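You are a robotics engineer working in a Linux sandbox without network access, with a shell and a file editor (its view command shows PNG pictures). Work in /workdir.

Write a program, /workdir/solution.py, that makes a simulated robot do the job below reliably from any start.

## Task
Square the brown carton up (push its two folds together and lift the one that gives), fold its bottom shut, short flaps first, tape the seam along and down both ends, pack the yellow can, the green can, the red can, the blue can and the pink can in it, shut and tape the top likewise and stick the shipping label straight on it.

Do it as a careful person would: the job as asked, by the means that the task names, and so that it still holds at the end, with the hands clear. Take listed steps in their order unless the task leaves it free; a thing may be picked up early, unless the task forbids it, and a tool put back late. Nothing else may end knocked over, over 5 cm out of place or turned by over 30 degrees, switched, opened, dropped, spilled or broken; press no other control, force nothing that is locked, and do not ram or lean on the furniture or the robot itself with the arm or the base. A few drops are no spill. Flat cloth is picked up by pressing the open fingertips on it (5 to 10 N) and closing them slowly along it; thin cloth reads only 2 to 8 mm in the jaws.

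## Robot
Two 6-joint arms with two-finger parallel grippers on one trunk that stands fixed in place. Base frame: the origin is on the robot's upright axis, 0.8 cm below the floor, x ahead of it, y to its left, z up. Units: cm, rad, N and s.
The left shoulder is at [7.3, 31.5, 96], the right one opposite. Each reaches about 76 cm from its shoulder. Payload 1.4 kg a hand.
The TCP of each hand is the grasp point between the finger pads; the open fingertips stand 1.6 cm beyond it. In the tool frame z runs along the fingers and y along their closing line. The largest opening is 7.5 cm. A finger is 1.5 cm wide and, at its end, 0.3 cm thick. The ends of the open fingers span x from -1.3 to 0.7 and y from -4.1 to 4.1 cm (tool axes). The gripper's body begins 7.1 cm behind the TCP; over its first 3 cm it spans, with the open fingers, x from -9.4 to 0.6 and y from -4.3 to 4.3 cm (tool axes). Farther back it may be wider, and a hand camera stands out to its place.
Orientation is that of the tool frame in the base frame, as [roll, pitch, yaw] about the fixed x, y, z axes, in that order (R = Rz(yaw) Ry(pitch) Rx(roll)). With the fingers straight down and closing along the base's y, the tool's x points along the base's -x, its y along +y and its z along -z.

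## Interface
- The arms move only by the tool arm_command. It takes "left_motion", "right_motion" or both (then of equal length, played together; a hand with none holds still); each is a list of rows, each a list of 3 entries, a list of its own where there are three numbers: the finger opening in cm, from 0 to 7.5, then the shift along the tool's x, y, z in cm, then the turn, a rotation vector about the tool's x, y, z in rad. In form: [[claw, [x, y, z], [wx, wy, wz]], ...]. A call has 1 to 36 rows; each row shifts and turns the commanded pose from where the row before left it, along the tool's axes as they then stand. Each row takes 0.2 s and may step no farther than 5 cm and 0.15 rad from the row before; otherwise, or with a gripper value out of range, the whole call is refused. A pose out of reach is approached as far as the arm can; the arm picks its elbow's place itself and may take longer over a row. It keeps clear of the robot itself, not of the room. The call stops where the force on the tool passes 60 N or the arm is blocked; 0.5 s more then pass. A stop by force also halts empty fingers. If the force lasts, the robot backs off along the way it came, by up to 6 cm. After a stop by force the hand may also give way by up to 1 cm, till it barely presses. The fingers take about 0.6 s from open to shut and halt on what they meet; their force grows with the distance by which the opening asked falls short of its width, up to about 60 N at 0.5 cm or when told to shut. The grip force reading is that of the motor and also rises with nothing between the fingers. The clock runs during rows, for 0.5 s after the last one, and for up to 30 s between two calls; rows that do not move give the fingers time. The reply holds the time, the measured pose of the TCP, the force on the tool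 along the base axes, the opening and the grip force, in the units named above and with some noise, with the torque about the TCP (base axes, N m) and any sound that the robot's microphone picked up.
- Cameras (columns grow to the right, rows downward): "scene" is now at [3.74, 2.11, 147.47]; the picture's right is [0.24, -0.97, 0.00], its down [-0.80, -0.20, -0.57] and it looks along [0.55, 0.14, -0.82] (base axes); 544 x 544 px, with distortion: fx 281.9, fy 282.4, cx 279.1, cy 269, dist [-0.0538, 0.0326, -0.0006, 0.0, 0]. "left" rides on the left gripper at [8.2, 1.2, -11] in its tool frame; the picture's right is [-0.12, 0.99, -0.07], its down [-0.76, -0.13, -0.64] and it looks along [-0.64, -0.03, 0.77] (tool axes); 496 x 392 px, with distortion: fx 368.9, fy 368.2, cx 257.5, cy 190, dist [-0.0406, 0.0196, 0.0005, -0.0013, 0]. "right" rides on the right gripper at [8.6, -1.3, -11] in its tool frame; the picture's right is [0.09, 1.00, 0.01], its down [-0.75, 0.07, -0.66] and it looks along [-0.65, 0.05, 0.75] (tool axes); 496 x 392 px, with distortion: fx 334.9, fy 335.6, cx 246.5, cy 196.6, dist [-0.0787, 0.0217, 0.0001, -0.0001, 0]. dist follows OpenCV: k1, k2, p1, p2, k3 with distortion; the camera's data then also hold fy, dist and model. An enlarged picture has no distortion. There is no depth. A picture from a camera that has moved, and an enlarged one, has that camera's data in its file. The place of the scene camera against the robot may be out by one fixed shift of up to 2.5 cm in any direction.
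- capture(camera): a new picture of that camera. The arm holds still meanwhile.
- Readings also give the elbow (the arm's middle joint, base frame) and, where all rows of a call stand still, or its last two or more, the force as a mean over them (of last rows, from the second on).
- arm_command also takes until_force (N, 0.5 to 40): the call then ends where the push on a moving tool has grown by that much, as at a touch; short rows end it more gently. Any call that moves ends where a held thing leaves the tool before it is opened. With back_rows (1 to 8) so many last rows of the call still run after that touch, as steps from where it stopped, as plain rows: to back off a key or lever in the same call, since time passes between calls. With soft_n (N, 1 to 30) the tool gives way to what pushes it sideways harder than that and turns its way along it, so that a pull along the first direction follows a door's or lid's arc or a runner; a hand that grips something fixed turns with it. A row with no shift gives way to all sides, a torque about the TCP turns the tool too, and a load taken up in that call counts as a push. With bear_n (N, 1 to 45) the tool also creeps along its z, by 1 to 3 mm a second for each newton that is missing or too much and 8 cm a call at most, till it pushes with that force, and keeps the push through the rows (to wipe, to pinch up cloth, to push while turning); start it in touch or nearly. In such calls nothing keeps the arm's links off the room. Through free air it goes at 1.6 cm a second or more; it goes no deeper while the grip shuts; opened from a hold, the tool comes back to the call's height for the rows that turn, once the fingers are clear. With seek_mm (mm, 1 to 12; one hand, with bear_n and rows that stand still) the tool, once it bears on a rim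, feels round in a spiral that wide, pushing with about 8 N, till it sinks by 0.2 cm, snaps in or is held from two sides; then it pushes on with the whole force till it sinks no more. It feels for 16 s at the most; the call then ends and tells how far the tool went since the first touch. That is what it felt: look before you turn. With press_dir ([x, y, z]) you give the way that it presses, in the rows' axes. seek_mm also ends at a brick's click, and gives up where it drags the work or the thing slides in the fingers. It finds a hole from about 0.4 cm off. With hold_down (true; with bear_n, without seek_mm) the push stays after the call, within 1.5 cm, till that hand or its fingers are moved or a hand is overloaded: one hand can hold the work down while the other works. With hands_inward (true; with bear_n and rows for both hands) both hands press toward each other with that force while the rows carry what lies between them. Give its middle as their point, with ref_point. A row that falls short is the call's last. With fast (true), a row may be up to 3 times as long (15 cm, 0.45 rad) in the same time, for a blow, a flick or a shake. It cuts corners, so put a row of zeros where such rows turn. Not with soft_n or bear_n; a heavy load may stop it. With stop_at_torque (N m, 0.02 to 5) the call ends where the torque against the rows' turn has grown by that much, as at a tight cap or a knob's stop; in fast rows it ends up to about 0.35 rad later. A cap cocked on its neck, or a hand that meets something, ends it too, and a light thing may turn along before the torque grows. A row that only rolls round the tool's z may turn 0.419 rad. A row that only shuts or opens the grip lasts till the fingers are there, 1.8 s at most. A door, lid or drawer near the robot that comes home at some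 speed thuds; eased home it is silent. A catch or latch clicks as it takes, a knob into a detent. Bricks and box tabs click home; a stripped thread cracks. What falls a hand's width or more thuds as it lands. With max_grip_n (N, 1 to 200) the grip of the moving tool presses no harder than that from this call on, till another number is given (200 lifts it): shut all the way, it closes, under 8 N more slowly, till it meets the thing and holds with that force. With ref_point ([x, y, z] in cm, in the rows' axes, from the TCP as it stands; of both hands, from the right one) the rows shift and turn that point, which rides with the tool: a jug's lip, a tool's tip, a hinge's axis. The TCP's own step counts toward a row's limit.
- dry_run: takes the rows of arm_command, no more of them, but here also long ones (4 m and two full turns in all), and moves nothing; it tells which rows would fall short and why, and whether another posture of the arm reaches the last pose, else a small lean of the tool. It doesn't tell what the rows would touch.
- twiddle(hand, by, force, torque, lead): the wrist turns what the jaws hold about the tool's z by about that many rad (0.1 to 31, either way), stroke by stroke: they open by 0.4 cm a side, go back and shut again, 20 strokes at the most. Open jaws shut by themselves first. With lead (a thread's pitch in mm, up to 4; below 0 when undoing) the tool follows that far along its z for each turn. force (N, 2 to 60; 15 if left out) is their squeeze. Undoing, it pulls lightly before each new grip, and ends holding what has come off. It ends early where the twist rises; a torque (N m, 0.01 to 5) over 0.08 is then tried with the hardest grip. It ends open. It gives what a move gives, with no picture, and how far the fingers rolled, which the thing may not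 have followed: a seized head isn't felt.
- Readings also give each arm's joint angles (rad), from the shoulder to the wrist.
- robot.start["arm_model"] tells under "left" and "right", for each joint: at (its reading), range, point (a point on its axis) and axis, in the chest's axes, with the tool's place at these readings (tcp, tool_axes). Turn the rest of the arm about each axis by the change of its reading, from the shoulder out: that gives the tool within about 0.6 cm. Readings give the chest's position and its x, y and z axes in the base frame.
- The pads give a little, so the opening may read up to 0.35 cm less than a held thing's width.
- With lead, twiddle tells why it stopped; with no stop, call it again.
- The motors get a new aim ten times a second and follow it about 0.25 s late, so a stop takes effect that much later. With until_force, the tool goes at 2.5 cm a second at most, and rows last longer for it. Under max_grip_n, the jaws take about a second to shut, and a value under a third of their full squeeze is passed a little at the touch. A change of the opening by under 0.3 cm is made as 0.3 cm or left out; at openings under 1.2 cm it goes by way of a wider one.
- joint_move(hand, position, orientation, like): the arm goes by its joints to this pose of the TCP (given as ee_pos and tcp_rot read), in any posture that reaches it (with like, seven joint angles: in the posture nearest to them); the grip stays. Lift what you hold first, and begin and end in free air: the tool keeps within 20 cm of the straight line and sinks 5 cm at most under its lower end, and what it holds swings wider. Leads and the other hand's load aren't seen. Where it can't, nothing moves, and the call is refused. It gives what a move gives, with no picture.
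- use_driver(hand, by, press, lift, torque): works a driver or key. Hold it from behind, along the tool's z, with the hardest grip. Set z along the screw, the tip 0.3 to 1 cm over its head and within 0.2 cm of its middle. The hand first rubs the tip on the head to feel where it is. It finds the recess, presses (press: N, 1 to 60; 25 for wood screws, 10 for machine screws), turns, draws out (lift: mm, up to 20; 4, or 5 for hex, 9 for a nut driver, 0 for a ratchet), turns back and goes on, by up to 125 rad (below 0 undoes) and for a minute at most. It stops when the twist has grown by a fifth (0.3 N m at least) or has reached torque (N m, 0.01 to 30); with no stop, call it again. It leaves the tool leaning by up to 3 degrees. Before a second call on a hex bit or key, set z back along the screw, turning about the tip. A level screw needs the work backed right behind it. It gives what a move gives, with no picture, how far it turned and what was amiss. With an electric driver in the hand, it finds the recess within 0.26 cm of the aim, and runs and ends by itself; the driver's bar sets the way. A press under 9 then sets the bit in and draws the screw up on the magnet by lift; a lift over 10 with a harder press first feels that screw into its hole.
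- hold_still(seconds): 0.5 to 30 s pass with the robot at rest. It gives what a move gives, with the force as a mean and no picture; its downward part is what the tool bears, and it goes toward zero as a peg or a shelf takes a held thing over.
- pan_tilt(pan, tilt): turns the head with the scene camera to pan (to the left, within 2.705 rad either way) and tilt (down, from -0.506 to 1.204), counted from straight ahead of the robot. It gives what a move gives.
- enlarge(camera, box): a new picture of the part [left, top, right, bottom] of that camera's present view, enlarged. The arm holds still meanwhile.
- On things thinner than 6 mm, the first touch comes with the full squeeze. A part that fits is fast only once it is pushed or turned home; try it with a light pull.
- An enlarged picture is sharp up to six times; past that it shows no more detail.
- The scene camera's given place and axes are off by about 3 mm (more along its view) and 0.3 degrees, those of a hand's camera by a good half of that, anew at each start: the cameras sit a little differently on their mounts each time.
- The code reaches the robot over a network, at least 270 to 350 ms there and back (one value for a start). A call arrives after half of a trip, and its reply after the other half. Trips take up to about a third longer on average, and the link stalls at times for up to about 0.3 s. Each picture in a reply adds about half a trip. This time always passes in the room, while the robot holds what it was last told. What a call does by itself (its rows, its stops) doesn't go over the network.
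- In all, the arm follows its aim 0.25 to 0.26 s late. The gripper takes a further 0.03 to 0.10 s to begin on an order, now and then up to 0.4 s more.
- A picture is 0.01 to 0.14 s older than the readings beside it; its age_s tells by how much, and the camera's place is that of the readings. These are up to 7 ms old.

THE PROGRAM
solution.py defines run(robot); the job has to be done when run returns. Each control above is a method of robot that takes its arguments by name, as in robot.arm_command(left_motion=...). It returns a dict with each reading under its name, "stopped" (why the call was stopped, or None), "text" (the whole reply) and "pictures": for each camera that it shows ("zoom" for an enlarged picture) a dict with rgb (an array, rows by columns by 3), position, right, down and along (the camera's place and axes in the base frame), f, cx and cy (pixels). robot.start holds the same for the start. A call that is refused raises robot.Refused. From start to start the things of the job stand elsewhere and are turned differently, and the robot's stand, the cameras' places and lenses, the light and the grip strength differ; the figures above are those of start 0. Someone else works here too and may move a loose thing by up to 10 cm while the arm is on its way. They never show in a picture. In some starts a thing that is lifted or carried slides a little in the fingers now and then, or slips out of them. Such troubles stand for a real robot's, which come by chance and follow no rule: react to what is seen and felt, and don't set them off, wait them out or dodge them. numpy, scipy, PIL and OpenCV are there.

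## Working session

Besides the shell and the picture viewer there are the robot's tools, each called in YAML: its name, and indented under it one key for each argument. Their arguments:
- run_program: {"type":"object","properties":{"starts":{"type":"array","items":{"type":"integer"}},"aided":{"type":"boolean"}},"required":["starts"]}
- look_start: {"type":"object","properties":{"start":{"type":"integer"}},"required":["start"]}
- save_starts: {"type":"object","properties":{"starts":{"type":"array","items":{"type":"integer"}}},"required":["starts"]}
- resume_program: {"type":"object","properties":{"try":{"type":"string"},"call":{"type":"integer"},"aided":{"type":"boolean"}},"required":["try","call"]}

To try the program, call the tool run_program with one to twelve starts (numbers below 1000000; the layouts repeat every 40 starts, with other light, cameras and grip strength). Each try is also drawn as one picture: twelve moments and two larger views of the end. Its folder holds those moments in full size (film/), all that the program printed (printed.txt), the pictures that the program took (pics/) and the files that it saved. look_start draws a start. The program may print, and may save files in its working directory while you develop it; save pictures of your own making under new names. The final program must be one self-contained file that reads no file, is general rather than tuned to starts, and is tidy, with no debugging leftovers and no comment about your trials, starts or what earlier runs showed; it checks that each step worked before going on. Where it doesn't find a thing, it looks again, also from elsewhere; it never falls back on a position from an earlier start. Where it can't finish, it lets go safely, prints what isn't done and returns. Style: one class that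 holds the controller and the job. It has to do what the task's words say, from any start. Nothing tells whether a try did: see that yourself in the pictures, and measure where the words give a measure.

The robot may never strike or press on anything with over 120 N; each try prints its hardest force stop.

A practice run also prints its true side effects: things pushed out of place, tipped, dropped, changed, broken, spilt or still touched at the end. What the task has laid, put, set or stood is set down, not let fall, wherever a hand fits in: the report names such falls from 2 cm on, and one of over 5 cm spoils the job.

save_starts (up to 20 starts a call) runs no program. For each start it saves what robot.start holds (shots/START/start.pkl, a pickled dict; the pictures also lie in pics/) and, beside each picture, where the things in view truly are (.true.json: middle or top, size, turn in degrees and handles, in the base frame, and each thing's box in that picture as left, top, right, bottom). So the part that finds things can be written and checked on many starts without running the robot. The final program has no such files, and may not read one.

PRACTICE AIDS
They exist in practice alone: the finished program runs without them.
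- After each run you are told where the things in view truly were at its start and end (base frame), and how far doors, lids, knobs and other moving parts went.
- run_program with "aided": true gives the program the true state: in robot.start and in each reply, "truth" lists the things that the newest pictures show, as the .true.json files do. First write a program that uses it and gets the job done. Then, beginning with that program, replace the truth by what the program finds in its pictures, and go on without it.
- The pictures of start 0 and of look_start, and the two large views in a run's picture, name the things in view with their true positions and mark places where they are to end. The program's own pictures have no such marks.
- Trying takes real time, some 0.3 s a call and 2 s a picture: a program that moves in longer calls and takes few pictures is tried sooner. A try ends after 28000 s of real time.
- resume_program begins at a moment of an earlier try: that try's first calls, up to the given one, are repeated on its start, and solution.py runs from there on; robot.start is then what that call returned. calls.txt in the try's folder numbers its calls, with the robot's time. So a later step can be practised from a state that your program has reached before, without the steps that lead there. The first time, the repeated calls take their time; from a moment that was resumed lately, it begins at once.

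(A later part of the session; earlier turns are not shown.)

run_program:
  starts: [80,81,83,84,85,86,88,89,90,95]
  aided: true

```text
start 80: the program ran to its end; ended at 263 s after 162 calls; force stops 0; side effects: none; picture: runs/086_start80/film.png
truly, at the start (base frame, cm): yellow can middle [70.8, 23.1, 78.9], turned -8.0 degrees; brown carton inside top [47.7, 11.4, 82.6], turned -113.0 degrees; green can middle [45.0, 26.4, 78.9], turned 112.0 degrees; red can middle [62.0, 33.3, 78.9], turned -85.0 degrees; blue can middle [42.2, 44.9, 78.9], turned -5.0 degrees; pink can middle [60.8, 46.1, 78.9], turned 63.0 degrees; shipping label middle [74.8, -23.0, 82.3], turned -119.0 degrees; brown carton back bottom flap middle [37.8, -0.7, 75.9], turned to 0.0 degrees (shut 90.0, open 0.0); brown carton back wall middle [46.5, -4.4, 75.9], turned to 178.0 degrees (shut 90.0, open 0.0); brown carton front bottom flap middle [43.7, 13.1, 74.9], turned to 0.0 degrees (shut 90.0, open 0.0); brown carton left bottom flap middle [45.2, 15.7, 75.6], turned to 0.0 degrees (shut 90.0, open 0.0); brown carton back top flap middle [55.1, -8.0, 75.9], turned to 0.0 degrees (shut 90.0, open 0.0); brown carton left wall middle [53.5, 12.2, 75.6], turned to 2.0 degrees (shut 90.0, open 0.0); brown carton front top flap middle [60.9, 5.8, 74.9], turned to 0.0 degrees (shut 90.0, open 0.0); brown carton left top flap middle [61.8, 8.7, 75.6], turned to 0.0 degrees (shut 90.0, open 0.0)
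truly, at the end (base frame, cm): brown carton middle [52.3, 9.4, 74.9], turned -113.0 degrees; yellow can middle [70.8, 23.1, 78.9], turned -8.0 degrees; brown carton inside top [47.7, 11.3, 82.6], turned -113.0 degrees; green can middle [33.8, 42.1, 78.9], turned 132.0 degrees; red can middle [62.0, 33.3, 78.9], turned -85.0 degrees; blue can middle [42.2, 44.9, 78.9], turned -5.0 degrees; pink can middle [60.8, 46.1, 78.9], turned 63.0 degrees; shipping label middle [74.8, -23.0, 82.3], turned -119.0 degrees; red tape gun middle [46.6, -39.4, 77.7], turned -61.0 degrees
truly, parts that move: brown carton back bottom flap turns from 90 (shut) to 0 (open) degrees: 0 at the start, 0 to 0 on the way, 0 at the end; brown carton back wall turns from 90 (shut) to 0 (open) degrees: 178 at the start, 178 to 178 on the way, 178 at the end; brown carton front bottom flap turns from 90 (shut) to 0 (open) degrees: 0 at the start, 0 to 0 on the way, 0 at the end; brown carton left bottom flap turns from 90 (shut) to 0 (open) degrees: 0 at the start, 0 to 0.1 on the way, 0.1 at the end; brown carton back top flap turns from 90 (shut) to 0 (open) degrees: 0 at the start, 0 to 0 on the way, 0 at the end; brown carton left wall turns from 90 (shut) to 0 (open) degrees: 2 at the start, 2 to 2 on the way, 2 at the end; brown carton front top flap turns from 90 (shut) to 0 (open) degrees: 0 at the start, 0 to 0 on the way, 0 at the end; brown carton left top flap turns from 90 (shut) to 0 (open) degrees: 0 at the start, 0 to 0 on the way, 0 at the end
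Trying again: the red can is out of reach.
Trying again: there is no free spot for the red can.
Trying again: there is no free spot for the red can.
Trying again: there is no free spot for the red can.
Stopped: there is no free spot for the red can. Not done: squaring the carton up, folding its bottom shut, taping the bottom, turning the carton over, packing the cans, folding the top shut, taping the top, putting the tape gun back, sticking the label on.

start 81: the program ran to its end; ended at 406 s after 227 calls; force stops 0; side effects: none; picture: runs/086_start81/film.png
truly, at the start (base frame, cm): brown carton middle [36.1, 5.3, 74.5], turned -75.0 degrees; yellow can middle [44.6, 42.0, 78.8], turned 10.0 degrees; brown carton inside top [31.3, 4.0, 82.2], turned -75.0 degrees; green can middle [54.4, 36.8, 78.8], turned 45.0 degrees; red can middle [36.0, 34.3, 78.8], turned -176.0 degrees; blue can middle [57.5, 14.4, 78.8], turned 140.0 degrees; pink can middle [21.4, 27.6, 78.8], turned -117.0 degrees; shipping label middle [55.8, -27.5, 81.9], turned -105.0 degrees; red tape gun middle [34.7, -33.9, 77.3], turned -69.0 degrees; brown carton right bottom flap middle [32.0, -14.4, 74.8], turned to -0.0 degrees (shut 90.0, open 0.0); brown carton back bottom flap middle [30.9, -11.6, 75.5], turned to 0.0 degrees (shut 90.0, open 0.0); label feeder middle [58.3, -28.1, 78.1], turned -105.0 degrees; brown carton right wall middle [40.7, -12.1, 74.8], turned to 2.0 degrees (shut 90.0, open 0.0); brown carton back wall middle [39.9, -9.2, 75.5], turned to 178.0 degrees (shut 90.0, open 0.0); brown carton back top flap middle [49.0, -6.8, 75.5], turned to 0.0 degrees (shut 90.0, open 0.0)
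truly, at the end (base frame, cm): brown carton middle [40.7, 6.0, 74.5], turned -89.0 degrees; yellow can middle [44.6, 42.0, 78.8], turned 10.0 degrees; brown carton inside top [35.7, 5.9, 82.2], turned -89.0 degrees; green can middle [54.4, 36.8, 78.8], turned 45.0 degrees; red can middle [36.0, 34.3, 78.8], turned -176.0 degrees; blue can middle [33.0, 46.3, 78.8], turned 109.0 degrees; pink can middle [21.4, 27.6, 78.8], turned -117.0 degrees; shipping label middle [55.8, -27.5, 81.9], turned -105.0 degrees; red tape gun middle [34.7, -33.9, 77.3], turned -69.0 degrees
truly, parts that move: brown carton right bottom flap turns from 90 (shut) to 0 (open) degrees: -0 at the start, -0 to -0 on the way, -0 at the end; brown carton back bottom flap turns from 90 (shut) to 0 (open) degrees: 0 at the start, 0 to 0 on the way, 0 at the end; brown carton right wall turns from 90 (shut) to 0 (open) degrees: 2 at the start, 2 to 2 on the way, 2 at the end; brown carton back wall turns from 90 (shut) to 0 (open) degrees: 178 at the start, 178 to 178 on the way, 178 at the end; brown carton back top flap turns from 90 (shut) to 0 (open) degrees: 0 at the start, 0 to 0 on the way, 0 at the end; brown carton left top flap turns from 90 (shut) to 0 (open) degrees: 0 at the start, 0 to 0 on the way, 0 at the end; brown carton front top flap turns from 90 (shut) to 0 (open) degrees: 0 at the start, 0 to 0 on the way, 0 at the end; brown carton left wall turns from 90 (shut) to 0 (open) degrees: 2 at the start, 2 to 2 on the way, 2 at the end
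Trying again: a hand does not get down to its fold.
Trying again: a hand does not get down to its fold.
Trying again: a hand does not get down to its fold.
Trying again: a hand does not get down to its fold.
Stopped: a hand does not get down to its fold. Not done: squaring the carton up, folding its bottom shut, taping the bottom, turning the carton over, packing the cans, folding the top shut, taping the top, putting the tape gun back, sticking the label on.

start 83: the program ran to its end; ended at 436 s after 241 calls; force stops 0; side effects: none; picture: runs/086_start83/film.png
truly, at the start (base frame, cm): brown carton middle [39.9, 15.5, 74.3], turned -94.0 degrees; yellow can middle [30.1, 47.1, 78.6], turned 27.0 degrees; brown carton inside top [34.9, 15.8, 82.0], turned -94.0 degrees; green can middle [57.2, 35.0, 78.6], turned -155.0 degrees; red can middle [44.7, 58.0, 78.6], turned 126.0 degrees; blue can middle [54.5, 47.5, 78.6], turned -72.0 degrees; pink can middle [40.9, 37.7, 78.6], turned -18.0 degrees; shipping label middle [64.4, -17.0, 81.6], turned -91.0 degrees; red tape gun middle [46.1, -28.9, 77.0], turned -121.0 degrees; brown carton right top flap middle [47.7, -3.1, 74.6], turned to -0.0 degrees (shut 90.0, open 0.0); label feeder middle [67.0, -17.0, 77.9], turned -91.0 degrees; brown carton back wall middle [38.9, 0.5, 75.2], turned to 178.0 degrees (shut 90.0, open 0.0); brown carton back top flap middle [48.3, -0.1, 75.2], turned to 0.0 degrees (shut 90.0, open 0.0); brown carton back bottom flap middle [29.6, 1.1, 75.2], turned to 0.0 degrees (shut 90.0, open 0.0)
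truly, at the end (base frame, cm): brown carton middle [39.9, 15.5, 74.3], turned -94.0 degrees; yellow can middle [30.1, 47.1, 78.6], turned 27.0 degrees; brown carton inside top [34.9, 15.8, 82.0], turned -94.0 degrees; green can middle [57.2, 35.0, 78.6], turned -155.0 degrees; red can middle [44.7, 58.0, 78.6], turned 126.0 degrees; blue can middle [54.5, 47.5, 78.6], turned -72.0 degrees; pink can middle [40.9, 37.7, 78.6], turned -18.0 degrees; shipping label middle [64.4, -17.0, 81.6], turned -91.0 degrees; red tape gun middle [46.3, -28.8, 77.0], turned -124.0 degrees; brown carton left bottom flap middle [31.1, 19.1, 74.9], turned to 0.0 degrees (shut 90.0, open 0.0)
truly, parts that move: brown carton right top flap turns from 90 (shut) to 0 (open) degrees: -0 at the start, -0 to -0 on the way, -0 at the end; brown carton back wall turns from 90 (shut) to 0 (open) degrees: 178 at the start, 178 to 178 on the way, 178 at the end; brown carton back top flap turns from 90 (shut) to 0 (open) degrees: 0 at the start, 0 to 0 on the way, 0 at the end; brown carton back bottom flap turns from 90 (shut) to 0 (open) degrees: 0 at the start, 0 to 0 on the way, 0 at the end; brown carton left bottom flap turns from 90 (shut) to 0 (open) degrees: 0 at the start, 0 to 0 on the way, 0 at the end; brown carton left top flap turns from 90 (shut) to 0 (open) degrees: 0 at the start, 0 to 0 on the way, 0 at the end; brown carton front top flap turns from 90 (shut) to 0 (open) degrees: 0 at the start, 0 to 0 on the way, 0 at the end; brown carton left wall turns from 90 (shut) to 0 (open) degrees: 2 at the start, 2 to 2 on the way, 2 at the end
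Trying again: the red can could not be gripped.
Trying again: the red can could not be gripped.
Trying again: the red can could not be gripped.
Trying again: the red can could not be gripped.
Stopped: the red can could not be gripped. Not done: squaring the carton up, folding its bottom shut, taping the bottom, turning the carton over, packing the cans, folding the top shut, taping the top, putting the tape gun back, sticking the label on.

start 84: the program ran to its end; ended at 251 s after 154 calls; force stops 0; side effects: none; picture: runs/086_start84/film.png
truly, at the start (base frame, cm): brown carton middle [44.4, 3.4, 73.3], turned -74.0 degrees; yellow can middle [65.2, 25.2, 77.4], turned 109.0 degrees; brown carton inside top [39.7, 2.0, 81.0], turned -74.0 degrees; green can middle [46.4, 25.7, 77.4], turned -167.0 degrees; red can middle [43.1, 51.0, 77.4], turned -74.0 degrees; blue can middle [43.5, 36.7, 77.4], turned 105.0 degrees; pink can middle [65.1, 2.0, 77.4], turned -148.0 degrees; shipping label middle [59.0, -32.7, 80.7], turned -112.0 degrees; red tape gun middle [36.8, -39.0, 76.1], turned -72.0 degrees; brown carton left bottom flap middle [35.0, 3.7, 74.0], turned to 0.0 degrees (shut 90.0, open 0.0); brown carton left wall middle [43.6, 6.3, 74.0], turned to 2.0 degrees (shut 90.0, open 0.0); brown carton right bottom flap middle [40.9, -16.4, 73.6], turned to -0.0 degrees (shut 90.0, open 0.0); brown carton front bottom flap middle [35.4, 0.7, 73.3], turned to 0.0 degrees (shut 90.0, open 0.0); brown carton back bottom flap middle [39.6, -13.6, 74.2], turned to 0.0 degrees (shut 90.0, open 0.0); brown carton left top flap middle [52.2, 8.8, 74.0], turned to 0.0 degrees (shut 90.0, open 0.0); label feeder middle [61.4,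 -33.7, 76.9], turned -112.0 degrees
truly, at the end (base frame, cm): brown carton middle [44.4, 3.4, 73.3], turned -74.0 degrees; yellow can middle [65.2, 25.2, 77.4], turned 109.0 degrees; brown carton inside top [39.7, 2.0, 81.0], turned -74.0 degrees; green can middle [33.7, 33.9, 77.4], turned 153.0 degrees; red can middle [43.1, 51.0, 77.4], turned -74.0 degrees; blue can middle [43.5, 36.7, 77.4], turned 105.0 degrees; pink can middle [65.1, 2.0, 77.4], turned -148.0 degrees; shipping label middle [59.0, -32.7, 80.7], turned -112.0 degrees; red tape gun middle [36.8, -39.0, 76.1], turned -72.0 degrees; label feeder middle [61.4, -33.7, 76.9], turned -112.0 degrees
truly, parts that move: brown carton left bottom flap turns from 90 (shut) to 0 (open) degrees: 0 at the start, 0 to 0 on the way, 0 at the end; brown carton left wall turns from 90 (shut) to 0 (open) degrees: 2 at the start, 2 to 2 on the way, 2 at the end; brown carton right bottom flap turns from 90 (shut) to 0 (open) degrees: -0 at the start, -0 to -0 on the way, -0 at the end; brown carton front bottom flap turns from 90 (shut) to 0 (open) degrees: 0 at the start, 0 to 0 on the way, 0 at the end; brown carton back bottom flap turns from 90 (shut) to 0 (open) degrees: 0 at the start, 0 to 0 on the way, 0 at the end; brown carton left top flap turns from 90 (shut) to 0 (open) degrees: 0 at the start, 0 to 0 on the way, 0 at the end; brown carton back wall turns from 90 (shut) to 0 (open) degrees: 178 at the start, 178 to 178 on the way, 178 at the end; brown carton front top flap turns from 90 (shut) to 0 (open) degrees: 0 at the start, 0 to 0 on the way, 0 at the end
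Trying again: there is no free spot for the red can.
Trying again: there is no free spot for the red can.
Trying again: there is no free spot for the red can.
Trying again: there is no free spot for the red can.
Stopped: there is no free spot for the red can. Not done: squaring the carton up, folding its bottom shut, taping the bottom, turning the carton over, packing the cans, folding the top shut, taping the top, putting the tape gun back, sticking the label on.

start 85: the program ran to its end; ended at 1008 s after 480 calls; force stops 1, the hardest at 60 N; side effects: none; picture: runs/086_start85/film.png
truly, at the start (base frame, cm): brown carton middle [37.8, 4.3, 73.3], turned -36.0 degrees; yellow can middle [59.3, 34.1, 77.7], turned -52.0 degrees; brown carton inside top [34.9, 0.3, 81.0], turned -36.0 degrees; green can middle [55.3, 25.5, 77.7], turned 121.0 degrees; red can middle [58.0, 10.5, 77.7], turned 145.0 degrees; blue can middle [32.6, 46.6, 77.7], turned -113.0 degrees; pink can middle [41.3, 21.9, 77.7], turned -26.0 degrees; shipping label middle [50.1, -35.6, 80.6], turned -124.0 degrees; red tape gun middle [31.1, -38.6, 76.0], turned -80.0 degrees; label feeder middle [52.2, -37.0, 76.9], turned -124.0 degrees; brown carton left top flap middle [40.7, 13.4, 73.9], turned to 0.0 degrees (shut 90.0, open 0.0); brown carton front top flap middle [43.4, 11.9, 73.3], turned to 0.0 degrees (shut 90.0, open 0.0); brown carton left wall middle [35.4, 6.1, 73.9], turned to 2.0 degrees (shut 90.0, open 0.0); brown carton back bottom flap middle [44.4, -12.1, 74.2], turned to 0.0 degrees (shut 90.0, open 0.0); brown carton left bottom flap middle [30.1, -1.1, 73.9], turned to 0.0 degrees (shut 90.0, open 0.0); brown carton right bottom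 flap middle [47.0, -13.6, 73.5], turned to -0.0 degrees (shut 90.0, open 0.0)
truly, at the end (base frame, cm): brown carton middle [32.8, -2.8, 78.8], turned 177.0 degrees; yellow can middle [39.2, 2.3, 78.4], turned -82.0 degrees; green can middle [32.2, 2.0, 78.1], turned 119.0 degrees; red can middle [25.1, 1.8, 78.4], turned -28.0 degrees; blue can middle [35.2, 7.8, 78.4], turned 126.0 degrees; pink can middle [28.9, 8.0, 78.4], turned -148.0 degrees; shipping label middle [50.1, -35.5, 80.6], turned -125.0 degrees; red tape gun middle [31.7, -39.3, 76.0], turned -79.0 degrees; label feeder middle [52.2, -37.0, 76.9], turned -125.0 degrees; brown carton back top flap middle [32.9, 12.7, 88.2], turned to -1.3 degrees (shut 90.0, open 0.0)
truly, parts that move: brown carton left top flap turns from 90 (shut) to 0 (open) degrees: 0 at the start, -0.9 to 17.6 on the way, 13.7 at the end; brown carton front top flap turns from 90 (shut) to 0 (open) degrees: 0 at the start, -13.5 to 2.7 on the way, -1.2 at the end; brown carton left wall turns from 90 (shut) to 0 (open) degrees: 2 at the start, 2 to 135 on the way, 87.4 at the end; brown carton back bottom flap turns from 90 (shut) to 0 (open) degrees: 0 at the start, -12.5 to 90.3 on the way, 90 at the end; brown carton left bottom flap turns from 90 (shut) to 0 (open) degrees: 0 at the start, -0.4 to 158.2 on the way, 89.7 at the end; brown carton right bottom flap turns from 90 (shut) to 0 (open) degrees: -0 at the start, -7.1 to 162.9 on the way, 89.7 at the end; brown carton front bottom flap turns from 90 (shut) to 0 (open) degrees: 0 at the start, -12.5 to 90.4 on the way, 90 at the end; brown carton back top flap turns from 90 (shut) to 0 (open) degrees: 0 at the start, -13.1 to 1.4 on the way, -1.3 at the end
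Trying again: a move failed: stopped in row 6 (right hand): the force on the tool passed its limit at 60 N (the readings are from after the stop); the commanded pose is now the measured one.
Trying again: a move failed: out of reach.
Trying again: the near short flap does not fold.
Stopped: the near short flap does not fold. Not done: folding the top shut, taping the top, putting the tape gun back, sticking the label on.

start 86: the program ran to its end; ended at 581 s after 283 calls; force stops 0; side effects: none; picture: runs/086_start86/film.png
truly, at the start (base frame, cm): brown carton middle [41.2, 3.6, 74.5], turned -91.0 degrees; yellow can middle [44.5, 34.1, 79.1], turned -139.0 degrees; brown carton inside top [36.2, 3.7, 82.2], turned -91.0 degrees; green can middle [62.3, 2.8, 79.1], turned 131.0 degrees; red can middle [65.9, 26.8, 79.1], turned -118.0 degrees; blue can middle [65.2, 15.8, 79.1], turned -171.0 degrees; pink can middle [29.1, 25.1, 79.1], turned -180.0 degrees; shipping label middle [57.9, -34.4, 81.9], turned -82.0 degrees; red tape gun middle [34.1, -36.6, 77.2], turned -83.0 degrees; brown carton left bottom flap middle [32.3, 6.8, 75.2], turned to 0.0 degrees (shut 90.0, open 0.0); brown carton left wall middle [41.3, 6.6, 75.2], turned to 2.0 degrees (shut 90.0, open 0.0); brown carton front bottom flap middle [31.8, 3.8, 74.5], turned to 0.0 degrees (shut 90.0, open 0.0); brown carton left top flap middle [50.3, 6.4, 75.2], turned to 0.0 degrees (shut 90.0, open 0.0); brown carton front top flap middle [50.6, 3.4, 74.5], turned to 0.0 degrees (shut 90.0, open 0.0); brown carton right bottom flap middle [31.8, -14.2, 74.8], turned to -0.0 degrees (shut 90.0, open 0.0); brown carton right wall middle [40.8, -14.4, 74.8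], turned to 2.0 degrees (shut 90.0, open 0.0)
truly, at the end (base frame, cm): yellow can middle [44.5, 34.1, 79.1], turned -139.0 degrees; brown carton inside top [36.6, 4.2, 82.2], turned -88.0 degrees; green can middle [46.0, 50.5, 79.1], turned 111.0 degrees; red can middle [65.9, 26.8, 79.1], turned -118.0 degrees; blue can middle [65.2, 15.8, 79.1], turned -171.0 degrees; pink can middle [24.3, 27.8, 79.1], turned -50.0 degrees; shipping label middle [57.9, -34.4, 81.9], turned -82.0 degrees; red tape gun middle [35.6, -36.6, 77.2], turned -99.0 degrees; label feeder middle [60.5, -34.0, 78.1], turned -82.0 degrees
truly, parts that move: brown carton left bottom flap turns from 90 (shut) to 0 (open) degrees: 0 at the start, 0 to 0 on the way, 0 at the end; brown carton left wall turns from 90 (shut) to 0 (open) degrees: 2 at the start, 2 to 2 on the way, 2 at the end; brown carton front bottom flap turns from 90 (shut) to 0 (open) degrees: 0 at the start, 0 to 0 on the way, 0 at the end; brown carton left top flap turns from 90 (shut) to 0 (open) degrees: 0 at the start, 0 to 0 on the way, 0 at the end; brown carton front top flap turns from 90 (shut) to 0 (open) degrees: 0 at the start, 0 to 0 on the way, 0 at the end; brown carton right bottom flap turns from 90 (shut) to 0 (open) degrees: -0 at the start, -0 to -0 on the way, -0 at the end; brown carton right wall turns from 90 (shut) to 0 (open) degrees: 2 at the start, 2 to 2 on the way, 2 at the end; brown carton back bottom flap turns from 90 (shut) to 0 (open) degrees: 0 at the start, 0 to 0 on the way, 0 at the end
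Trying again: the red can could not be gripped.
Trying again: the red can could not be gripped.
Trying again: the red can could not be gripped.
Trying again: the red can could not be gripped.
Stopped: the red can could not be gripped. Not done: squaring the carton up, folding its bottom shut, taping the bottom, turning the carton over, packing the cans, folding the top shut, taping the top, putting the tape gun back, sticking the label on.

start 88: the program ran to its end; ended at 524 s after 286 calls; force stops 0; side effects: none; picture: runs/086_start88/film.png
truly, at the start (base frame, cm): brown carton middle [39.5, 9.0, 75.0], turned -89.0 degrees; yellow can middle [56.9, 37.2, 79.2], turned 178.0 degrees; brown carton inside top [34.6, 9.0, 82.6], turned -89.0 degrees; green can middle [24.0, 31.6, 79.2], turned 72.0 degrees; red can middle [33.2, 29.1, 79.2], turned 147.0 degrees; blue can middle [55.2, 23.3, 79.2], turned 28.0 degrees; pink can middle [34.8, 39.0, 79.2], turned 38.0 degrees; brown carton back bottom flap middle [30.4, -6.1, 75.9], turned to 0.0 degrees (shut 90.0, open 0.0); brown carton front bottom flap middle [30.1, 8.9, 75.0], turned to 0.0 degrees (shut 90.0, open 0.0); brown carton back wall middle [39.8, -6.0, 75.9], turned to 178.0 degrees (shut 90.0, open 0.0); brown carton left bottom flap middle [30.5, 11.9, 75.6], turned to 0.0 degrees (shut 90.0, open 0.0); brown carton left wall middle [39.5, 12.0, 75.6], turned to 2.0 degrees (shut 90.0, open 0.0); brown carton back top flap middle [49.2, -5.8, 75.9], turned to 0.0 degrees (shut 90.0, open 0.0); brown carton front top flap middle [48.9, 9.2, 75.0], turned to 0.0 degrees (shut 90.0, open 0.0); brown carton left top flap middle [48.5, 12.2, 75.6], turned to 0.0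 degrees (shut 90.0, open 0.0); red tape gun middle [34.5, -33.8, 77.7], turned -88.0 degrees
truly, at the end (base frame, cm): brown carton middle [43.0, 5.9, 75.0], turned -89.0 degrees; yellow can middle [56.9, 37.2, 79.2], turned 178.0 degrees; brown carton inside top [38.0, 5.9, 82.7], turned -89.0 degrees; green can middle [24.0, 31.6, 79.2], turned 72.0 degrees; red can middle [27.3, 48.4, 79.2], turned 167.0 degrees; blue can middle [47.5, 42.6, 79.2], turned -33.0 degrees; pink can middle [34.8, 39.0, 79.2], turned 38.0 degrees; shipping label middle [52.3, -36.3, 82.3], turned -89.0 degrees; red tape gun middle [36.9, -34.0, 77.7], turned -82.0 degrees; label feeder middle [54.9, -36.2, 78.5], turned -89.0 degrees
truly, parts that move: brown carton back bottom flap turns from 90 (shut) to 0 (open) degrees: 0 at the start, 0 to 0.4 on the way, 0.4 at the end; brown carton front bottom flap turns from 90 (shut) to 0 (open) degrees: 0 at the start, 0 to 0.1 on the way, 0.1 at the end; brown carton back wall turns from 90 (shut) to 0 (open) degrees: 178 at the start, 178 to 178 on the way, 178 at the end; brown carton left bottom flap turns from 90 (shut) to 0 (open) degrees: 0 at the start, 0 to 0 on the way, 0 at the end; brown carton left wall turns from 90 (shut) to 0 (open) degrees: 2 at the start, 2 to 2 on the way, 2 at the end; brown carton back top flap turns from 90 (shut) to 0 (open) degrees: 0 at the start, 0 to 0 on the way, 0 at the end; brown carton front top flap turns from 90 (shut) to 0 (open) degrees: 0 at the start, 0 to 0 on the way, 0 at the end; brown carton left top flap turns from 90 (shut) to 0 (open) degrees: 0 at the start, 0 to 0 on the way, 0 at the end
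Trying again: the red can could not be gripped.
Trying again: the flat carton does not slide.
Trying again: the flat carton does not slide.
Trying again: the fold does not give.
Stopped: the fold does not give. Not done: squaring the carton up, folding its bottom shut, taping the bottom, turning the carton over, packing the cans, folding the top shut, taping the top, putting the tape gun back, sticking the label on.

start 89: the program ran to its end; ended at 236 s after 145 calls; force stops 0; side effects: none; picture: runs/086_start89/film.png
truly, at the start (base frame, cm): brown carton middle [40.6, 2.2, 73.5], turned -66.0 degrees; yellow can middle [50.9, 34.1, 77.8], turned -13.0 degrees; brown carton inside top [36.1, 0.2, 81.2], turned -66.0 degrees; green can middle [60.2, 37.1, 77.8], turned 149.0 degrees; red can middle [46.6, 18.8, 77.8], turned 171.0 degrees; blue can middle [63.8, 11.6, 77.8], turned -129.0 degrees; pink can middle [43.0, 37.8, 77.8], turned 167.0 degrees; shipping label middle [54.3, -33.4, 80.8], turned -92.0 degrees; red tape gun middle [38.8, -35.9, 76.2], turned -70.0 degrees; brown carton right bottom flap middle [39.6, -17.9, 73.8], turned to -0.0 degrees (shut 90.0, open 0.0); brown carton left wall middle [39.4, 5.0, 74.2], turned to 2.0 degrees (shut 90.0, open 0.0); label feeder middle [56.9, -33.5, 77.1], turned -92.0 degrees; brown carton back bottom flap middle [38.0, -15.3, 74.4], turned to 0.0 degrees (shut 90.0, open 0.0); brown carton left top flap middle [47.7, 8.6, 74.2], turned to 0.0 degrees (shut 90.0, open 0.0); brown carton left bottom flap middle [31.2, 1.4, 74.2], turned to 0.0 degrees (shut 90.0, open 0.0); brown carton front top flap middle [49.2, 6.0, 73.5], turned to 0.0 degrees (shut 90.0, open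 0.0)
truly, at the end (base frame, cm): brown carton middle [40.6, 2.2, 73.5], turned -66.0 degrees; yellow can middle [50.9, 34.1, 77.8], turned -13.0 degrees; brown carton inside top [36.1, 0.2, 81.2], turned -66.0 degrees; green can middle [60.2, 37.1, 77.8], turned 149.0 degrees; red can middle [46.6, 18.8, 77.8], turned 171.0 degrees; blue can middle [63.8, 11.6, 77.8], turned -129.0 degrees; pink can middle [43.0, 37.8, 77.8], turned 167.0 degrees; shipping label middle [54.3, -33.4, 80.8], turned -92.0 degrees; red tape gun middle [38.8, -35.9, 76.2], turned -70.0 degrees; label feeder middle [56.9, -33.5, 77.1], turned -92.0 degrees
truly, parts that move: brown carton right bottom flap turns from 90 (shut) to 0 (open) degrees: -0 at the start, -0 to -0 on the way, -0 at the end; brown carton left wall turns from 90 (shut) to 0 (open) degrees: 2 at the start, 2 to 2 on the way, 2 at the end; brown carton back bottom flap turns from 90 (shut) to 0 (open) degrees: 0 at the start, 0 to 0 on the way, 0 at the end; brown carton left top flap turns from 90 (shut) to 0 (open) degrees: 0 at the start, 0 to 0 on the way, 0 at the end; brown carton left bottom flap turns from 90 (shut) to 0 (open) degrees: 0 at the start, 0 to 0 on the way, 0 at the end; brown carton front top flap turns from 90 (shut) to 0 (open) degrees: 0 at the start, 0 to 0 on the way, 0 at the end; brown carton back wall turns from 90 (shut) to 0 (open) degrees: 178 at the start, 178 to 178 on the way, 178 at the end; brown carton back top flap turns from 90 (shut) to 0 (open) degrees: 0 at the start, 0 to 0 on the way, 0 at the end
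Trying again: there is no free spot for the red can.
Trying again: there is no free spot for the red can.
Trying again: there is no free spot for the red can.
Trying again: there is no free spot for the red can.
Stopped: there is no free spot for the red can. Not done: squaring the carton up, folding its bottom shut, taping the bottom, turning the carton over, packing the cans, folding the top shut, taping the top, putting the tape gun back, sticking the label on.

start 90: the program ran to its end; ended at 383 s after 227 calls; force stops 0; side effects: none; picture: runs/086_start90/film.png
truly, at the start (base frame, cm): brown carton middle [35.3, 6.3, 74.7], turned -106.0 degrees; yellow can middle [48.3, 29.4, 78.7], turned -94.0 degrees; brown carton inside top [30.5, 7.7, 82.4], turned -106.0 degrees; green can middle [35.8, 22.8, 78.7], turned -119.0 degrees; red can middle [61.5, 20.9, 78.7], turned 72.0 degrees; blue can middle [52.0, 38.3, 78.7], turned 172.0 degrees; pink can middle [39.4, 46.6, 78.7], turned 101.0 degrees; brown carton back bottom flap middle [22.0, -5.5, 75.6], turned to 0.0 degrees (shut 90.0, open 0.0); brown carton back wall middle [31.0, -8.1, 75.6], turned to 178.0 degrees (shut 90.0, open 0.0); brown carton front bottom flap middle [26.3, 8.9, 74.7], turned to 0.0 degrees (shut 90.0, open 0.0); brown carton left bottom flap middle [27.5, 11.7, 75.4], turned to 0.0 degrees (shut 90.0, open 0.0); brown carton left wall middle [36.1, 9.1, 75.4], turned to 2.0 degrees (shut 90.0, open 0.0); brown carton back top flap middle [40.0, -10.8, 75.6], turned to 0.0 degrees (shut 90.0, open 0.0); brown carton front top flap middle [44.3, 3.6, 74.7], turned to 0.0 degrees (shut 90.0, open 0.0); brown carton left top flap middle [44.7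, 6.6, 75.4], turned to 0.0 degrees (shut 90.0, open 0.0); red tape gun middle [28.9, -35.2, 77.4], turned -87.0 degrees
truly, at the end (base frame, cm): brown carton middle [43.2, 5.8, 74.7], turned -91.0 degrees; yellow can middle [38.2, 34.6, 78.7], turned 166.0 degrees; brown carton inside top [38.2, 5.9, 82.4], turned -91.0 degrees; green can middle [28.1, 34.7, 78.7], turned -118.0 degrees; red can middle [61.5, 20.9, 78.7], turned 72.0 degrees; blue can middle [52.0, 38.3, 78.7], turned 172.0 degrees; pink can middle [39.4, 46.6, 78.7], turned 101.0 degrees; shipping label middle [45.7, -38.4, 82.0], turned -56.0 degrees; red tape gun middle [28.9, -35.2, 77.4], turned -87.0 degrees; label feeder middle [47.8, -37.0, 78.3], turned -56.0 degrees
truly, parts that move: brown carton back bottom flap turns from 90 (shut) to 0 (open) degrees: 0 at the start, 0 to 0 on the way, 0 at the end; brown carton back wall turns from 90 (shut) to 0 (open) degrees: 178 at the start, 178 to 178 on the way, 178 at the end; brown carton front bottom flap turns from 90 (shut) to 0 (open) degrees: 0 at the start, 0 to 0 on the way, 0 at the end; brown carton left bottom flap turns from 90 (shut) to 0 (open) degrees: 0 at the start, 0 to 0 on the way, 0 at the end; brown carton left wall turns from 90 (shut) to 0 (open) degrees: 2 at the start, 2 to 2 on the way, 2 at the end; brown carton back top flap turns from 90 (shut) to 0 (open) degrees: 0 at the start, 0 to 0 on the way, 0 at the end; brown carton front top flap turns from 90 (shut) to 0 (open) degrees: 0 at the start, 0 to 0 on the way, 0 at the end; brown carton left top flap turns from 90 (shut) to 0 (open) degrees: 0 at the start, 0 to 0 on the way, 0 at the end
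Trying again: a hand does not get down to its fold.
Trying again: a hand does not get down to its fold.
Trying again: a hand does not get down to its fold.
Trying again: a hand does not get down to its fold.
Stopped: a hand does not get down to its fold. Not done: squaring the carton up, folding its bottom shut, taping the bottom, turning the carton over, packing the cans, folding the top shut, taping the top, putting the tape gun back, sticking the label on.

start 95: the program ran to its end; ended at 306 s after 177 calls; force stops 0; side effects: none; picture: runs/086_start95/film.png
truly, at the start (base frame, cm): brown carton middle [40.0, -1.0, 74.8], turned -80.0 degrees; yellow can middle [64.1, 26.9, 78.9], turned 140.0 degrees; brown carton inside top [35.1, -1.9, 82.5], turned -80.0 degrees; green can middle [34.7, 19.1, 78.9], turned 94.0 degrees; red can middle [68.6, 0.0, 78.9], turned -40.0 degrees; blue can middle [55.4, 17.2, 78.9], turned -127.0 degrees; pink can middle [64.1, 14.2, 78.9], turned 118.0 degrees; shipping label middle [67.0, -41.3, 82.2], turned -83.0 degrees; brown carton front bottom flap middle [30.7, -2.7, 74.8], turned to 0.0 degrees (shut 90.0, open 0.0); brown carton left bottom flap middle [30.6, 0.4, 75.5], turned to 0.0 degrees (shut 90.0, open 0.0); brown carton back bottom flap middle [33.4, -17.4, 75.7], turned to 0.0 degrees (shut 90.0, open 0.0); brown carton left wall middle [39.4, 2.0, 75.5], turned to 2.0 degrees (shut 90.0, open 0.0); brown carton back wall middle [42.7, -15.7, 75.7], turned to 178.0 degrees (shut 90.0, open 0.0); brown carton left top flap middle [48.3, 3.6, 75.5], turned to 0.0 degrees (shut 90.0, open 0.0); brown carton front top flap middle [49.2, 0.7, 74.8], turned to 0.0 degrees (shut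 90.0, open 0.0); brown carton back top flap middle [51.9, -14.0, 75.7], turned to 0.0 degrees (shut 90.0, open 0.0)
truly, at the end (base frame, cm): brown carton middle [40.0, -1.0, 74.8], turned -80.0 degrees; yellow can middle [64.1, 26.9, 78.9], turned 140.0 degrees; brown carton inside top [35.1, -1.9, 82.5], turned -80.0 degrees; green can middle [31.0, 36.4, 78.9], turned 103.0 degrees; red can middle [68.6, 0.0, 78.9], turned -40.0 degrees; blue can middle [48.7, 34.9, 78.9], turned -157.0 degrees; pink can middle [64.1, 14.2, 78.9], turned 118.0 degrees; shipping label middle [67.0, -41.3, 82.2], turned -83.0 degrees; red tape gun middle [54.1, -43.4, 77.5], turned -11.0 degrees; brown carton back bottom flap middle [33.4, -17.4, 75.7], turned to 0.0 degrees (shut 90.0, open 0.0)
truly, parts that move: brown carton front bottom flap turns from 90 (shut) to 0 (open) degrees: 0 at the start, 0 to 0 on the way, 0 at the end; brown carton left bottom flap turns from 90 (shut) to 0 (open) degrees: 0 at the start, 0 to 0 on the way, 0 at the end; brown carton back bottom flap turns from 90 (shut) to 0 (open) degrees: 0 at the start, 0 to 0 on the way, 0 at the end; brown carton left wall turns from 90 (shut) to 0 (open) degrees: 2 at the start, 2 to 2 on the way, 2 at the end; brown carton back wall turns from 90 (shut) to 0 (open) degrees: 178 at the start, 178 to 178 on the way, 178 at the end; brown carton left top flap turns from 90 (shut) to 0 (open) degrees: 0 at the start, 0 to 0 on the way, 0 at the end; brown carton front top flap turns from 90 (shut) to 0 (open) degrees: 0 at the start, 0 to 0 on the way, 0 at the end; brown carton back top flap turns from 90 (shut) to 0 (open) degrees: 0 at the start, 0 to 0 on the way, 0 at the end
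Trying again: the red can could not be gripped.
Trying again: there is no free spot for the red can.
Trying again: there is no free spot for the red can.
Trying again: there is no free spot for the red can.
Stopped: there is no free spot for the red can. Not done: squaring the carton up, folding its bottom shut, taping the bottom, turning the carton over, packing the cans, folding the top shut, taping the top, putting the tape gun back, sticking the label on.
```

```bash
cd /workdir && cat src/30_eyes.py src/shapes.py
```

```text
    # ------------------------------------------------------------------ finding things

    def shades(self, picture):
        """The picture against the table's colour, and its hue, saturation and brightness."""
        white = self.white
        if picture['camera'] != 'scene':
            pixels = picture['rgb'][:240:4, ::4].reshape(-1, 3)
            pale = pixels.min(1) > 0.7 * np.maximum(pixels.max(1), np.percentile(pixels, 60))
            white = np.median(pixels[pale] if pale.any() else pixels, axis=0)
        shade = cv2.GaussianBlur(np.float32(picture['rgb'] / (white + 1)), (0, 0), 1)
        tints = cv2.cvtColor(shade, cv2.COLOR_RGB2HSV)
        tints[..., 0] = (tints[..., 0] + 90) % 360 - 90
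        return shade, tints

    def unhidden(self, picture, boxes):
        """1 where the picture shows neither the arms nor any of the boxes, else 0; at half the picture's size."""
        mask = np.float32(drawn(picture, [(corners(box), None) for box in boxes]) == 0)
        for hand in HANDS:
            load = [self.held[hand]['balls']] if self.held[hand] and picture['camera'] != hand else []
            balls = np.vstack([hand_balls(self.opening(hand)), *load])
            points, radii = arm_balls(self.arm[hand], self.joints(hand)[None], balls)
            for point, radius in zip(points[0], radii):
                depth = (point - picture['position']) @ picture['axes'][:, 2]
                if depth > max(2 * radius, 0.6 * norm(point - picture['position'])):
                    cv2.circle(mask, np.int32(project(picture, point) / 2),
                               int(picture['focus'][0] * radius / depth / 2), 0, -1)
        return mask

    def match(self, picture, shape, guesses, steps, hiding=()):
        """Fits the numbers of shape(numbers, eye) to a picture by looks and edges, from the best of the guesses.

        What the picture does not tell stays as guessed. Also gives the share of the shape that it bears out.
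        """
        def total(values, mask):
            return cv2.mean(values, mask)[0] * cv2.countNonZero(mask)

        def regions(x):
            parts = shape(x, picture['position'])
            canvas = drawn(picture, parts)
            tables = [np.uint8([0] + [part[1] == look for part in parts] + [0] * (255 - len(parts))) for look in signs]
            return canvas, [(sign, cv2.LUT(canvas, table)) for sign, table in zip(signs.values(), tables)]

        def score(x):
            canvas, areas = regions(x)
            edges = (total(slopes[0], cv2.absdiff(canvas[1:], canvas[:-1]))
                     + total(slopes[1], cv2.absdiff(canvas[:, 1:], canvas[:, :-1])))
            return sum(total(*area) for area in areas) / density ** 2 + 0.4 * edges / density

        def best_of(choice):
            return max(choice, key=lambda x: score(x) - norm(x[:2] - guesses[0][:2]))

        (shade, tints), clear = (image[::2, ::2] for image in self.shades(picture)), self.unhidden(picture, hiding)
        signs = {look: likeness(tints, look) * clear for look in {part[1] for part in shape(guesses[0], NIL)} if look}
        slopes = [np.minimum(4 * norm(np.diff(np.log(shade + 0.2), axis=k), axis=2), 1) for k in (0, 1)]
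        slopes = [(s - np.median(s)) * clear[:len(s), :s.shape[1]] for s in slopes]
        slopes = [cv2.GaussianBlur(s, (0, 0), 0.8) + cv2.GaussianBlur(s, (0, 0), 4) for s in slopes]
        density = picture['focus'][0] / norm(guesses[0][:3] - picture['position']) / 2
        start, steps = best_of(around(best_of(guesses), 2, 0.5)), steps[steps.any(1)]
        best = start + climb(lambda amounts: score(start + amounts @ steps) - abs(amounts).sum(), len(steps)) @ steps
        areas = regions(best)[1]
        self.last_match = picture, regions(best)[0], clear, score(best)  #DEV
        return best, (sum(total(np.maximum(sign, 0), mask) for sign, mask in areas)
                      / (1 + sum(total(abs(sign) + 0.03, mask) for sign, mask in areas)))

    def views(self):
        """Pictures of the table: from the head with the free hands out of the way, then from their cameras."""
        free = [hand for hand in HANDS if not self.held[hand] and not self.aim[hand][3].any()]
        self.park(*free)
        yield self.picture()
        for hand in free:
            for swing in (-0.5, 0.1, 0.7):
                self.travel(hand, (*forward(self.arm[hand], vec(swing, 0.4, 1, 1.45, 1.57, 0)), 7.5, NIL))
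                yield self.picture(hand)
            self.park(hand)

    def spots(self, picture, look, height, size):
        """Places over the table where the picture has most of a look, in patches of about a size."""
        signs = picture | {'rgb': np.maximum(likeness(self.shades(picture)[1], look), 0)}
        view = cv2.GaussianBlur(plan_view(signs, vec(55, 0, height), EYE, (50, 85), 2), (0, 0), 0.6 * size)
        peaks = np.argwhere((view == cv2.dilate(view, np.ones((15, 15)))) & (view > 0.05))
        peaks = [vec(5 + k[1] / 2, k[0] / 2 - 85, height) for k in sorted(peaks, key=lambda k: -view[tuple(k)])]
        return [peak for peak in peaks if self.inside_table(peak) > -3]

    def locate(self, name, look, shape, guess, steps, camera, turns=(0,)):
        """The numbers (place, yaw, more) of a thing's shape.

        It is looked for with a camera, if one is named, round the guess; then all over the table, turned in all ways.
        """
        def extent(x):
            points = np.vstack([part[0] for part in shape(x, NIL)])
            return points.mean(0), norm(points - points.mean(0), axis=1).max()

        def tries():
            middle, size = extent(guess)
            if camera:
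                yield self.picture(camera, middle if camera == 'scene' else None, size + 4), around(guess, 10, 2.5)
            self.log('SEARCH', name)  #DEV
            turned = [np.r_[guess[:3], guess[3] + rad(angle), guess[4:]] for angle in turns]
            for view in self.views():
                for spot in self.spots(view, look, middle[2], size)[:5]:
                    if all(box_gap(vec(*spot[:2], box[0][2]), box) > 0 for box in others):
                        yield (self.picture(at=spot, half=size + 5) if view['camera'] == 'scene' else view,
                               [g for x in turned for g in around(np.r_[x[:3] + spot - extent(x)[0], x[3:]], 5, 2.5)])

        others = [box for key, box in self.obstacles.items() if key.split()[0] not in name.split() + ['table']]
        for picture, guesses in tries():
            far = norm(guesses[0][:3] - picture['position'])
            hiding = [box for box in others if norm(box[0] - picture['position']) < far]
            numbers, share = self.match(picture, shape, guesses, steps, hiding)
            self.seen(name, numbers, share)  #DEV
            if share > 0.45:
                return numbers
        raise RuntimeError(f'the {name} is not to be seen')

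    def see_carton(self, camera='scene'):
        """Finds the carton's pose and shear, and gives the angles that its flaps seem to have."""
        def shape(x, eye):
            p, axes = pose_of(x)
            if not lying:
                return carton_shape((p, axes), p[2] - self.table, x[4], x[5:], eye, bool(self.packed))
            rim = turn(1, -rad(x[4])) @ X * WIDTH / 2 + vec(0, -HEIGHT / 2, BOARD / 2)
            return carton_shape((p + axes @ rim, axes @ turn(0, np.pi / 2)), HEIGHT + FLAP, x[4], x[5:], eye)

        lying, loose = self.stance == 'lying', self.stance != 'upright' and not self.flaps.any()
        steps = np.diag([1, 1, camera is None, 0.06, (5 if loose else 1) * (self.shear > 5)] + [0 if lying else 8] * 4)
        guess = np.r_[self.carton[0], yaw_of(self.carton), self.shear, self.flaps]
        numbers = self.locate('carton', 'card', shape, guess, steps, camera, range(-75, 90, 15))
        self.carton, self.shear = pose_of(numbers), numbers[4]
        self.obstacles['carton'] = box_round(shape(np.r_[numbers[:5], self.flaps], NIL), self.carton[1])
        return numbers[5:]

    def see_can(self, colour, camera, any_size=False):
        """Finds an upright can, and gives its radius and the height of its top."""
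        def shape(x, eye):
            return can_shape(x[:3], Z, x[4], x[2] - self.table, colour, eye)

        top, steps = self.cans.get(colour, (self.table + 9) * Z), np.diag([2, 2, 0, 0, 0.7 * any_size])
        steps[2, :3] = 3 * any_size * unit(top - self.overview['position'])
        numbers = self.locate(f'{colour} can', colour, shape, np.r_[top, 0, self.can_radius], steps, camera)
        self.note_can(colour, numbers[:3])
        return numbers[4], numbers[2]

    def see_gun(self, camera):
        self.gun = p, axes = pose_of(self.locate(
            'tape gun', 'tape', lambda x, eye: gun_shape(pose_of(x)), np.r_[self.gun[0], yaw_of(self.gun)],
            np.diag([1, 1, 0, 0.1]), camera, range(0, 360, 15)))
        self.obstacles |= {part: (p + axes @ middle, axes, half) for part, (middle, half) in GUN_PARTS.items()}

    def see_label(self, camera='scene'):
        self.label = p, axes = pose_of(self.locate(
            'label on its feeder', 'black', lambda x, eye: label_shape(pose_of(x)),
            np.r_[self.label[0], yaw_of(self.label)], np.diag([1, 1, 0, 0.15]), camera, range(0, 360, 15)))
        self.obstacles['feeder'] = (p + axes @ FEEDER_MIDDLE, axes, FEEDER / 2)

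    def label_at(self, pose):
        """The label's pose if it lies flat near the given one, else None."""
        numbers, share = self.match(self.picture(at=pose[0], half=14), lambda x, eye: label_shape(pose_of(x))[1:],
                                    [np.r_[pose[0], yaw_of(pose)]], np.diag([1, 1, 0, 0.15]))
        self.seen('label', numbers, share)  #DEV
        return pose_of(numbers) if share > 0.6 else None

    def find_table_outline(self):
        """The hull of the plain, table-coloured parts of the overview."""
        view = plan_view(self.overview, vec(55, 0, self.table), EYE, (40, 85), 2).astype(np.float32)
        shade = np.log((cv2.GaussianBlur(view, (0, 0), 1) + 10) / (self.white + 10))
        change = cv2.morphologyEx(shade, cv2.MORPH_GRADIENT, np.ones((3, 3))).max(2)
        plain = opened((change < 0.1) & (np.ptp(shade, axis=2) < 0.12) & (shade.mean(2) > -0.45), 5)
        parts = [pixels / 2 + vec(15, -85) for pixels in blobs(plain)]
        parts = [part for part in parts if (abs(part - vec(52, 0)) < vec(14, 40)).all(1).sum() > 20]
        self.table_outline = cv2.convexHull(np.vstack(parts).astype(np.float32))

    def inside_table(self, point):
        return cv2.pointPolygonTest(self.table_outline, (float(point[0]), float(point[1])), True)

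    def set_table(self, height):
        """Notes the table's height, with all that stands on it; the place of work keeps off its edge."""
        rise, self.table = (height - self.table) * Z, height
        self.carton, self.gun, self.label = ((p + rise, axes) for p, axes in (self.carton, self.gun, self.label))
        self.cans = {colour: top + rise for colour, top in self.cans.items()}
        self.obstacles['table'] = (vec(60, 0, height - 5), EYE, vec(45, 90, 5))
        self.find_table_outline()
        self.bench = vec(41 + np.clip(11 - self.inside_table((41, 3)), 0, 2.5), 0, height)

    def survey(self):
        """Finds all the things. The flat carton's size in the picture tells the table's height."""
        self.set_table(USUAL_TABLE)
        self.see_carton(None)
        p, axes = self.carton
        self.carton = (vec(*p[:2], self.table), axes)
        self.set_table(p[2] + 0.4)
        self.see_carton()
        self.see_gun(None)
        self.see_label(None)
        for colour in SLOTS:
            self.see_can(colour, None)
        self.can_radius, height = np.median([self.see_can(colour, 'scene', True) for colour in SLOTS], axis=0) + 0.1
        for colour, top in self.cans.items():
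            self.note_can(colour, on_level(self.overview, project(self.overview, top), height))


def corners(box):
    return box[0] + np.array(list(product((-1, 1), repeat=3))) * box[2] @ box[1].T


def drum(*rings):
    """Points on rings (radius, height) about the z axis."""
    return np.vstack([turn(2, np.arange(24) * np.pi / 12) @ vec(radius, 0, height) for radius, height in rings])


def laid(pose, parts):
    """A shape put at a pose. A shape lists convex parts as (points, look); later ones hide earlier ones."""
    return [(pose[0] + points @ pose[1].T, look) for points, look in parts]


def box_round(shape, axes):
    points = np.vstack([part[0] for part in shape]) @ axes
    return axes @ (points.min(0) + points.max(0)) / 2, axes, np.ptp(points, axis=0) / 2


def drawn(picture, shape):
    """The number of the part that each pixel shows, or 0; at half the picture's size."""
    canvas = np.zeros(picture['rgb'][::2, ::2].shape[:2], np.uint8)
    for number, (points, _) in enumerate(shape, 1):
        points = points[unit(points - picture['position']) @ picture['axes'][:, 2] > 0.4]
        if len(points):
            cv2.fillConvexPoly(canvas, cv2.convexHull(np.int32(8 * project(picture, points))), number, shift=4)
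    return canvas


def carton_shape(pose, depth, shear, flaps, eye, filled=False):
    """The walls below the rim and the flaps (at -x, +x, -y and +y) above it, as seen from a point."""
    across = turn(2, rad(shear)) @ X
    floor = corners((NIL, np.c_[X, across, Z], vec(LENGTH, WIDTH, 0) / 2))
    sides = [(0.5, floor - 2 * Z, 'any') if filled else (-1, floor - depth * Z, 'card')]
    for k, (way, angle) in enumerate(zip((-1, 1, -1, 1), rad(flaps))):
        hinge, half = (X * LENGTH / 2, across * WIDTH / 2) if k < 2 else (across * WIDTH / 2, -X * LENGTH / 2)
        out = way * unit(np.cross(half, Z))
        for rank, bend, reach in ((0, 0, -depth), (2 - k // 2, angle, FLAP)):
            along, normal = np.cos(bend) * Z - np.sin(bend) * out, np.cos(bend) * out + np.sin(bend) * Z
            middle = way * hinge + along * reach / 2 - (rank == 2) * BOARD * Z
            facing = normal @ ((eye - pose[0]) @ pose[1] - middle) > 0
            sides.append((3 + (rank + 1) % 3 if facing else rank,
                          corners((middle, np.c_[half, along, normal], vec(1, reach / 2, BOARD / 2))), 'card'))
    return laid(pose, [side[1:] for side in sorted(sides, key=lambda side: side[0])])


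def can_shape(top, axis, radius, height, colour, eye):
    rings = CAN_RINGS * vec(radius, -height)
    parts = [(drum(*rings[k:k + 2]), colour if k % 2 else None) for k in range(len(rings) - 1)]
    return laid((top, frame(axis, X + 0.1 * Z)), parts[::1 if axis @ (eye - top) > -height / 2 else -1])


def gun_shape(pose):
    roll, roller = drum((5.35, -2.4), (5.35, 2.4)), drum((1.2, -2.4), (1.2, 2.4))
    run = np.array([(x, y, z) for x, y in ((8, 3.6), (13.1, -5.6)) for z in (-2.4, 2.4)])
    middle, half = GUN_PARTS['gun handle']
    return laid(pose, [(GUN_ROLLER + roller, None), (run, 'tape'), (GUN_ROLLER + roller[24:], 'black'),
                       (GUN_ROLL + roll, 'tape'), (corners((middle, EYE, half)), 'red'),
                       (GUN_ROLL + roll[24:], 'tape'), (GUN_ROLL + drum((3.7, 2.4)), 'red')])


def label_shape(pose):
    """The feeder and the label."""
    return laid(pose, [(corners((FEEDER_MIDDLE, EYE, FEEDER / 2)), 'black'), (corners((NIL, EYE, LABEL / 2)), 'white')])


def likeness(tints, look):
    """From -1 to 1, how much each pixel has a look; a dark one tells little of a colour."""
    least, most = LOOKS[look]
    margin = np.clip((np.minimum(tints - least, most - tints) / (4, 0.07, 0.12)).min(2), -1, 1)
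    return np.float32(margin if look == 'black' else margin * np.clip(tints[..., 2] / 0.4, 0, 1) ** 2)


def around(guess, reach, step):
    """The guess, and copies of it with its first two numbers spread over a disc."""
    line = np.arange(-reach, reach + 0.1, step)
    return [guess] + [np.r_[guess[:2] + shift, guess[2:]] for shift in product(line, line) if norm(shift) <= reach]


def climb(score, count):
    """Pattern search from zero for the numbers with the highest score."""
    x = np.zeros(count)
    best = score(x)
    for scale in (0.4, 1, 0.5, 0.25, 0.12, 0.06, 0.03):
        for _ in range(12):
            start = x
            for k in range(count + 1):
                way = scale * np.eye(count)[k] if k < count else x - start
                for trial in (x + way, x - way):
                    if (value := score(trial)) > best:
                        best, x = value, trial
                        break
            if x is start:
                break
    return x
```

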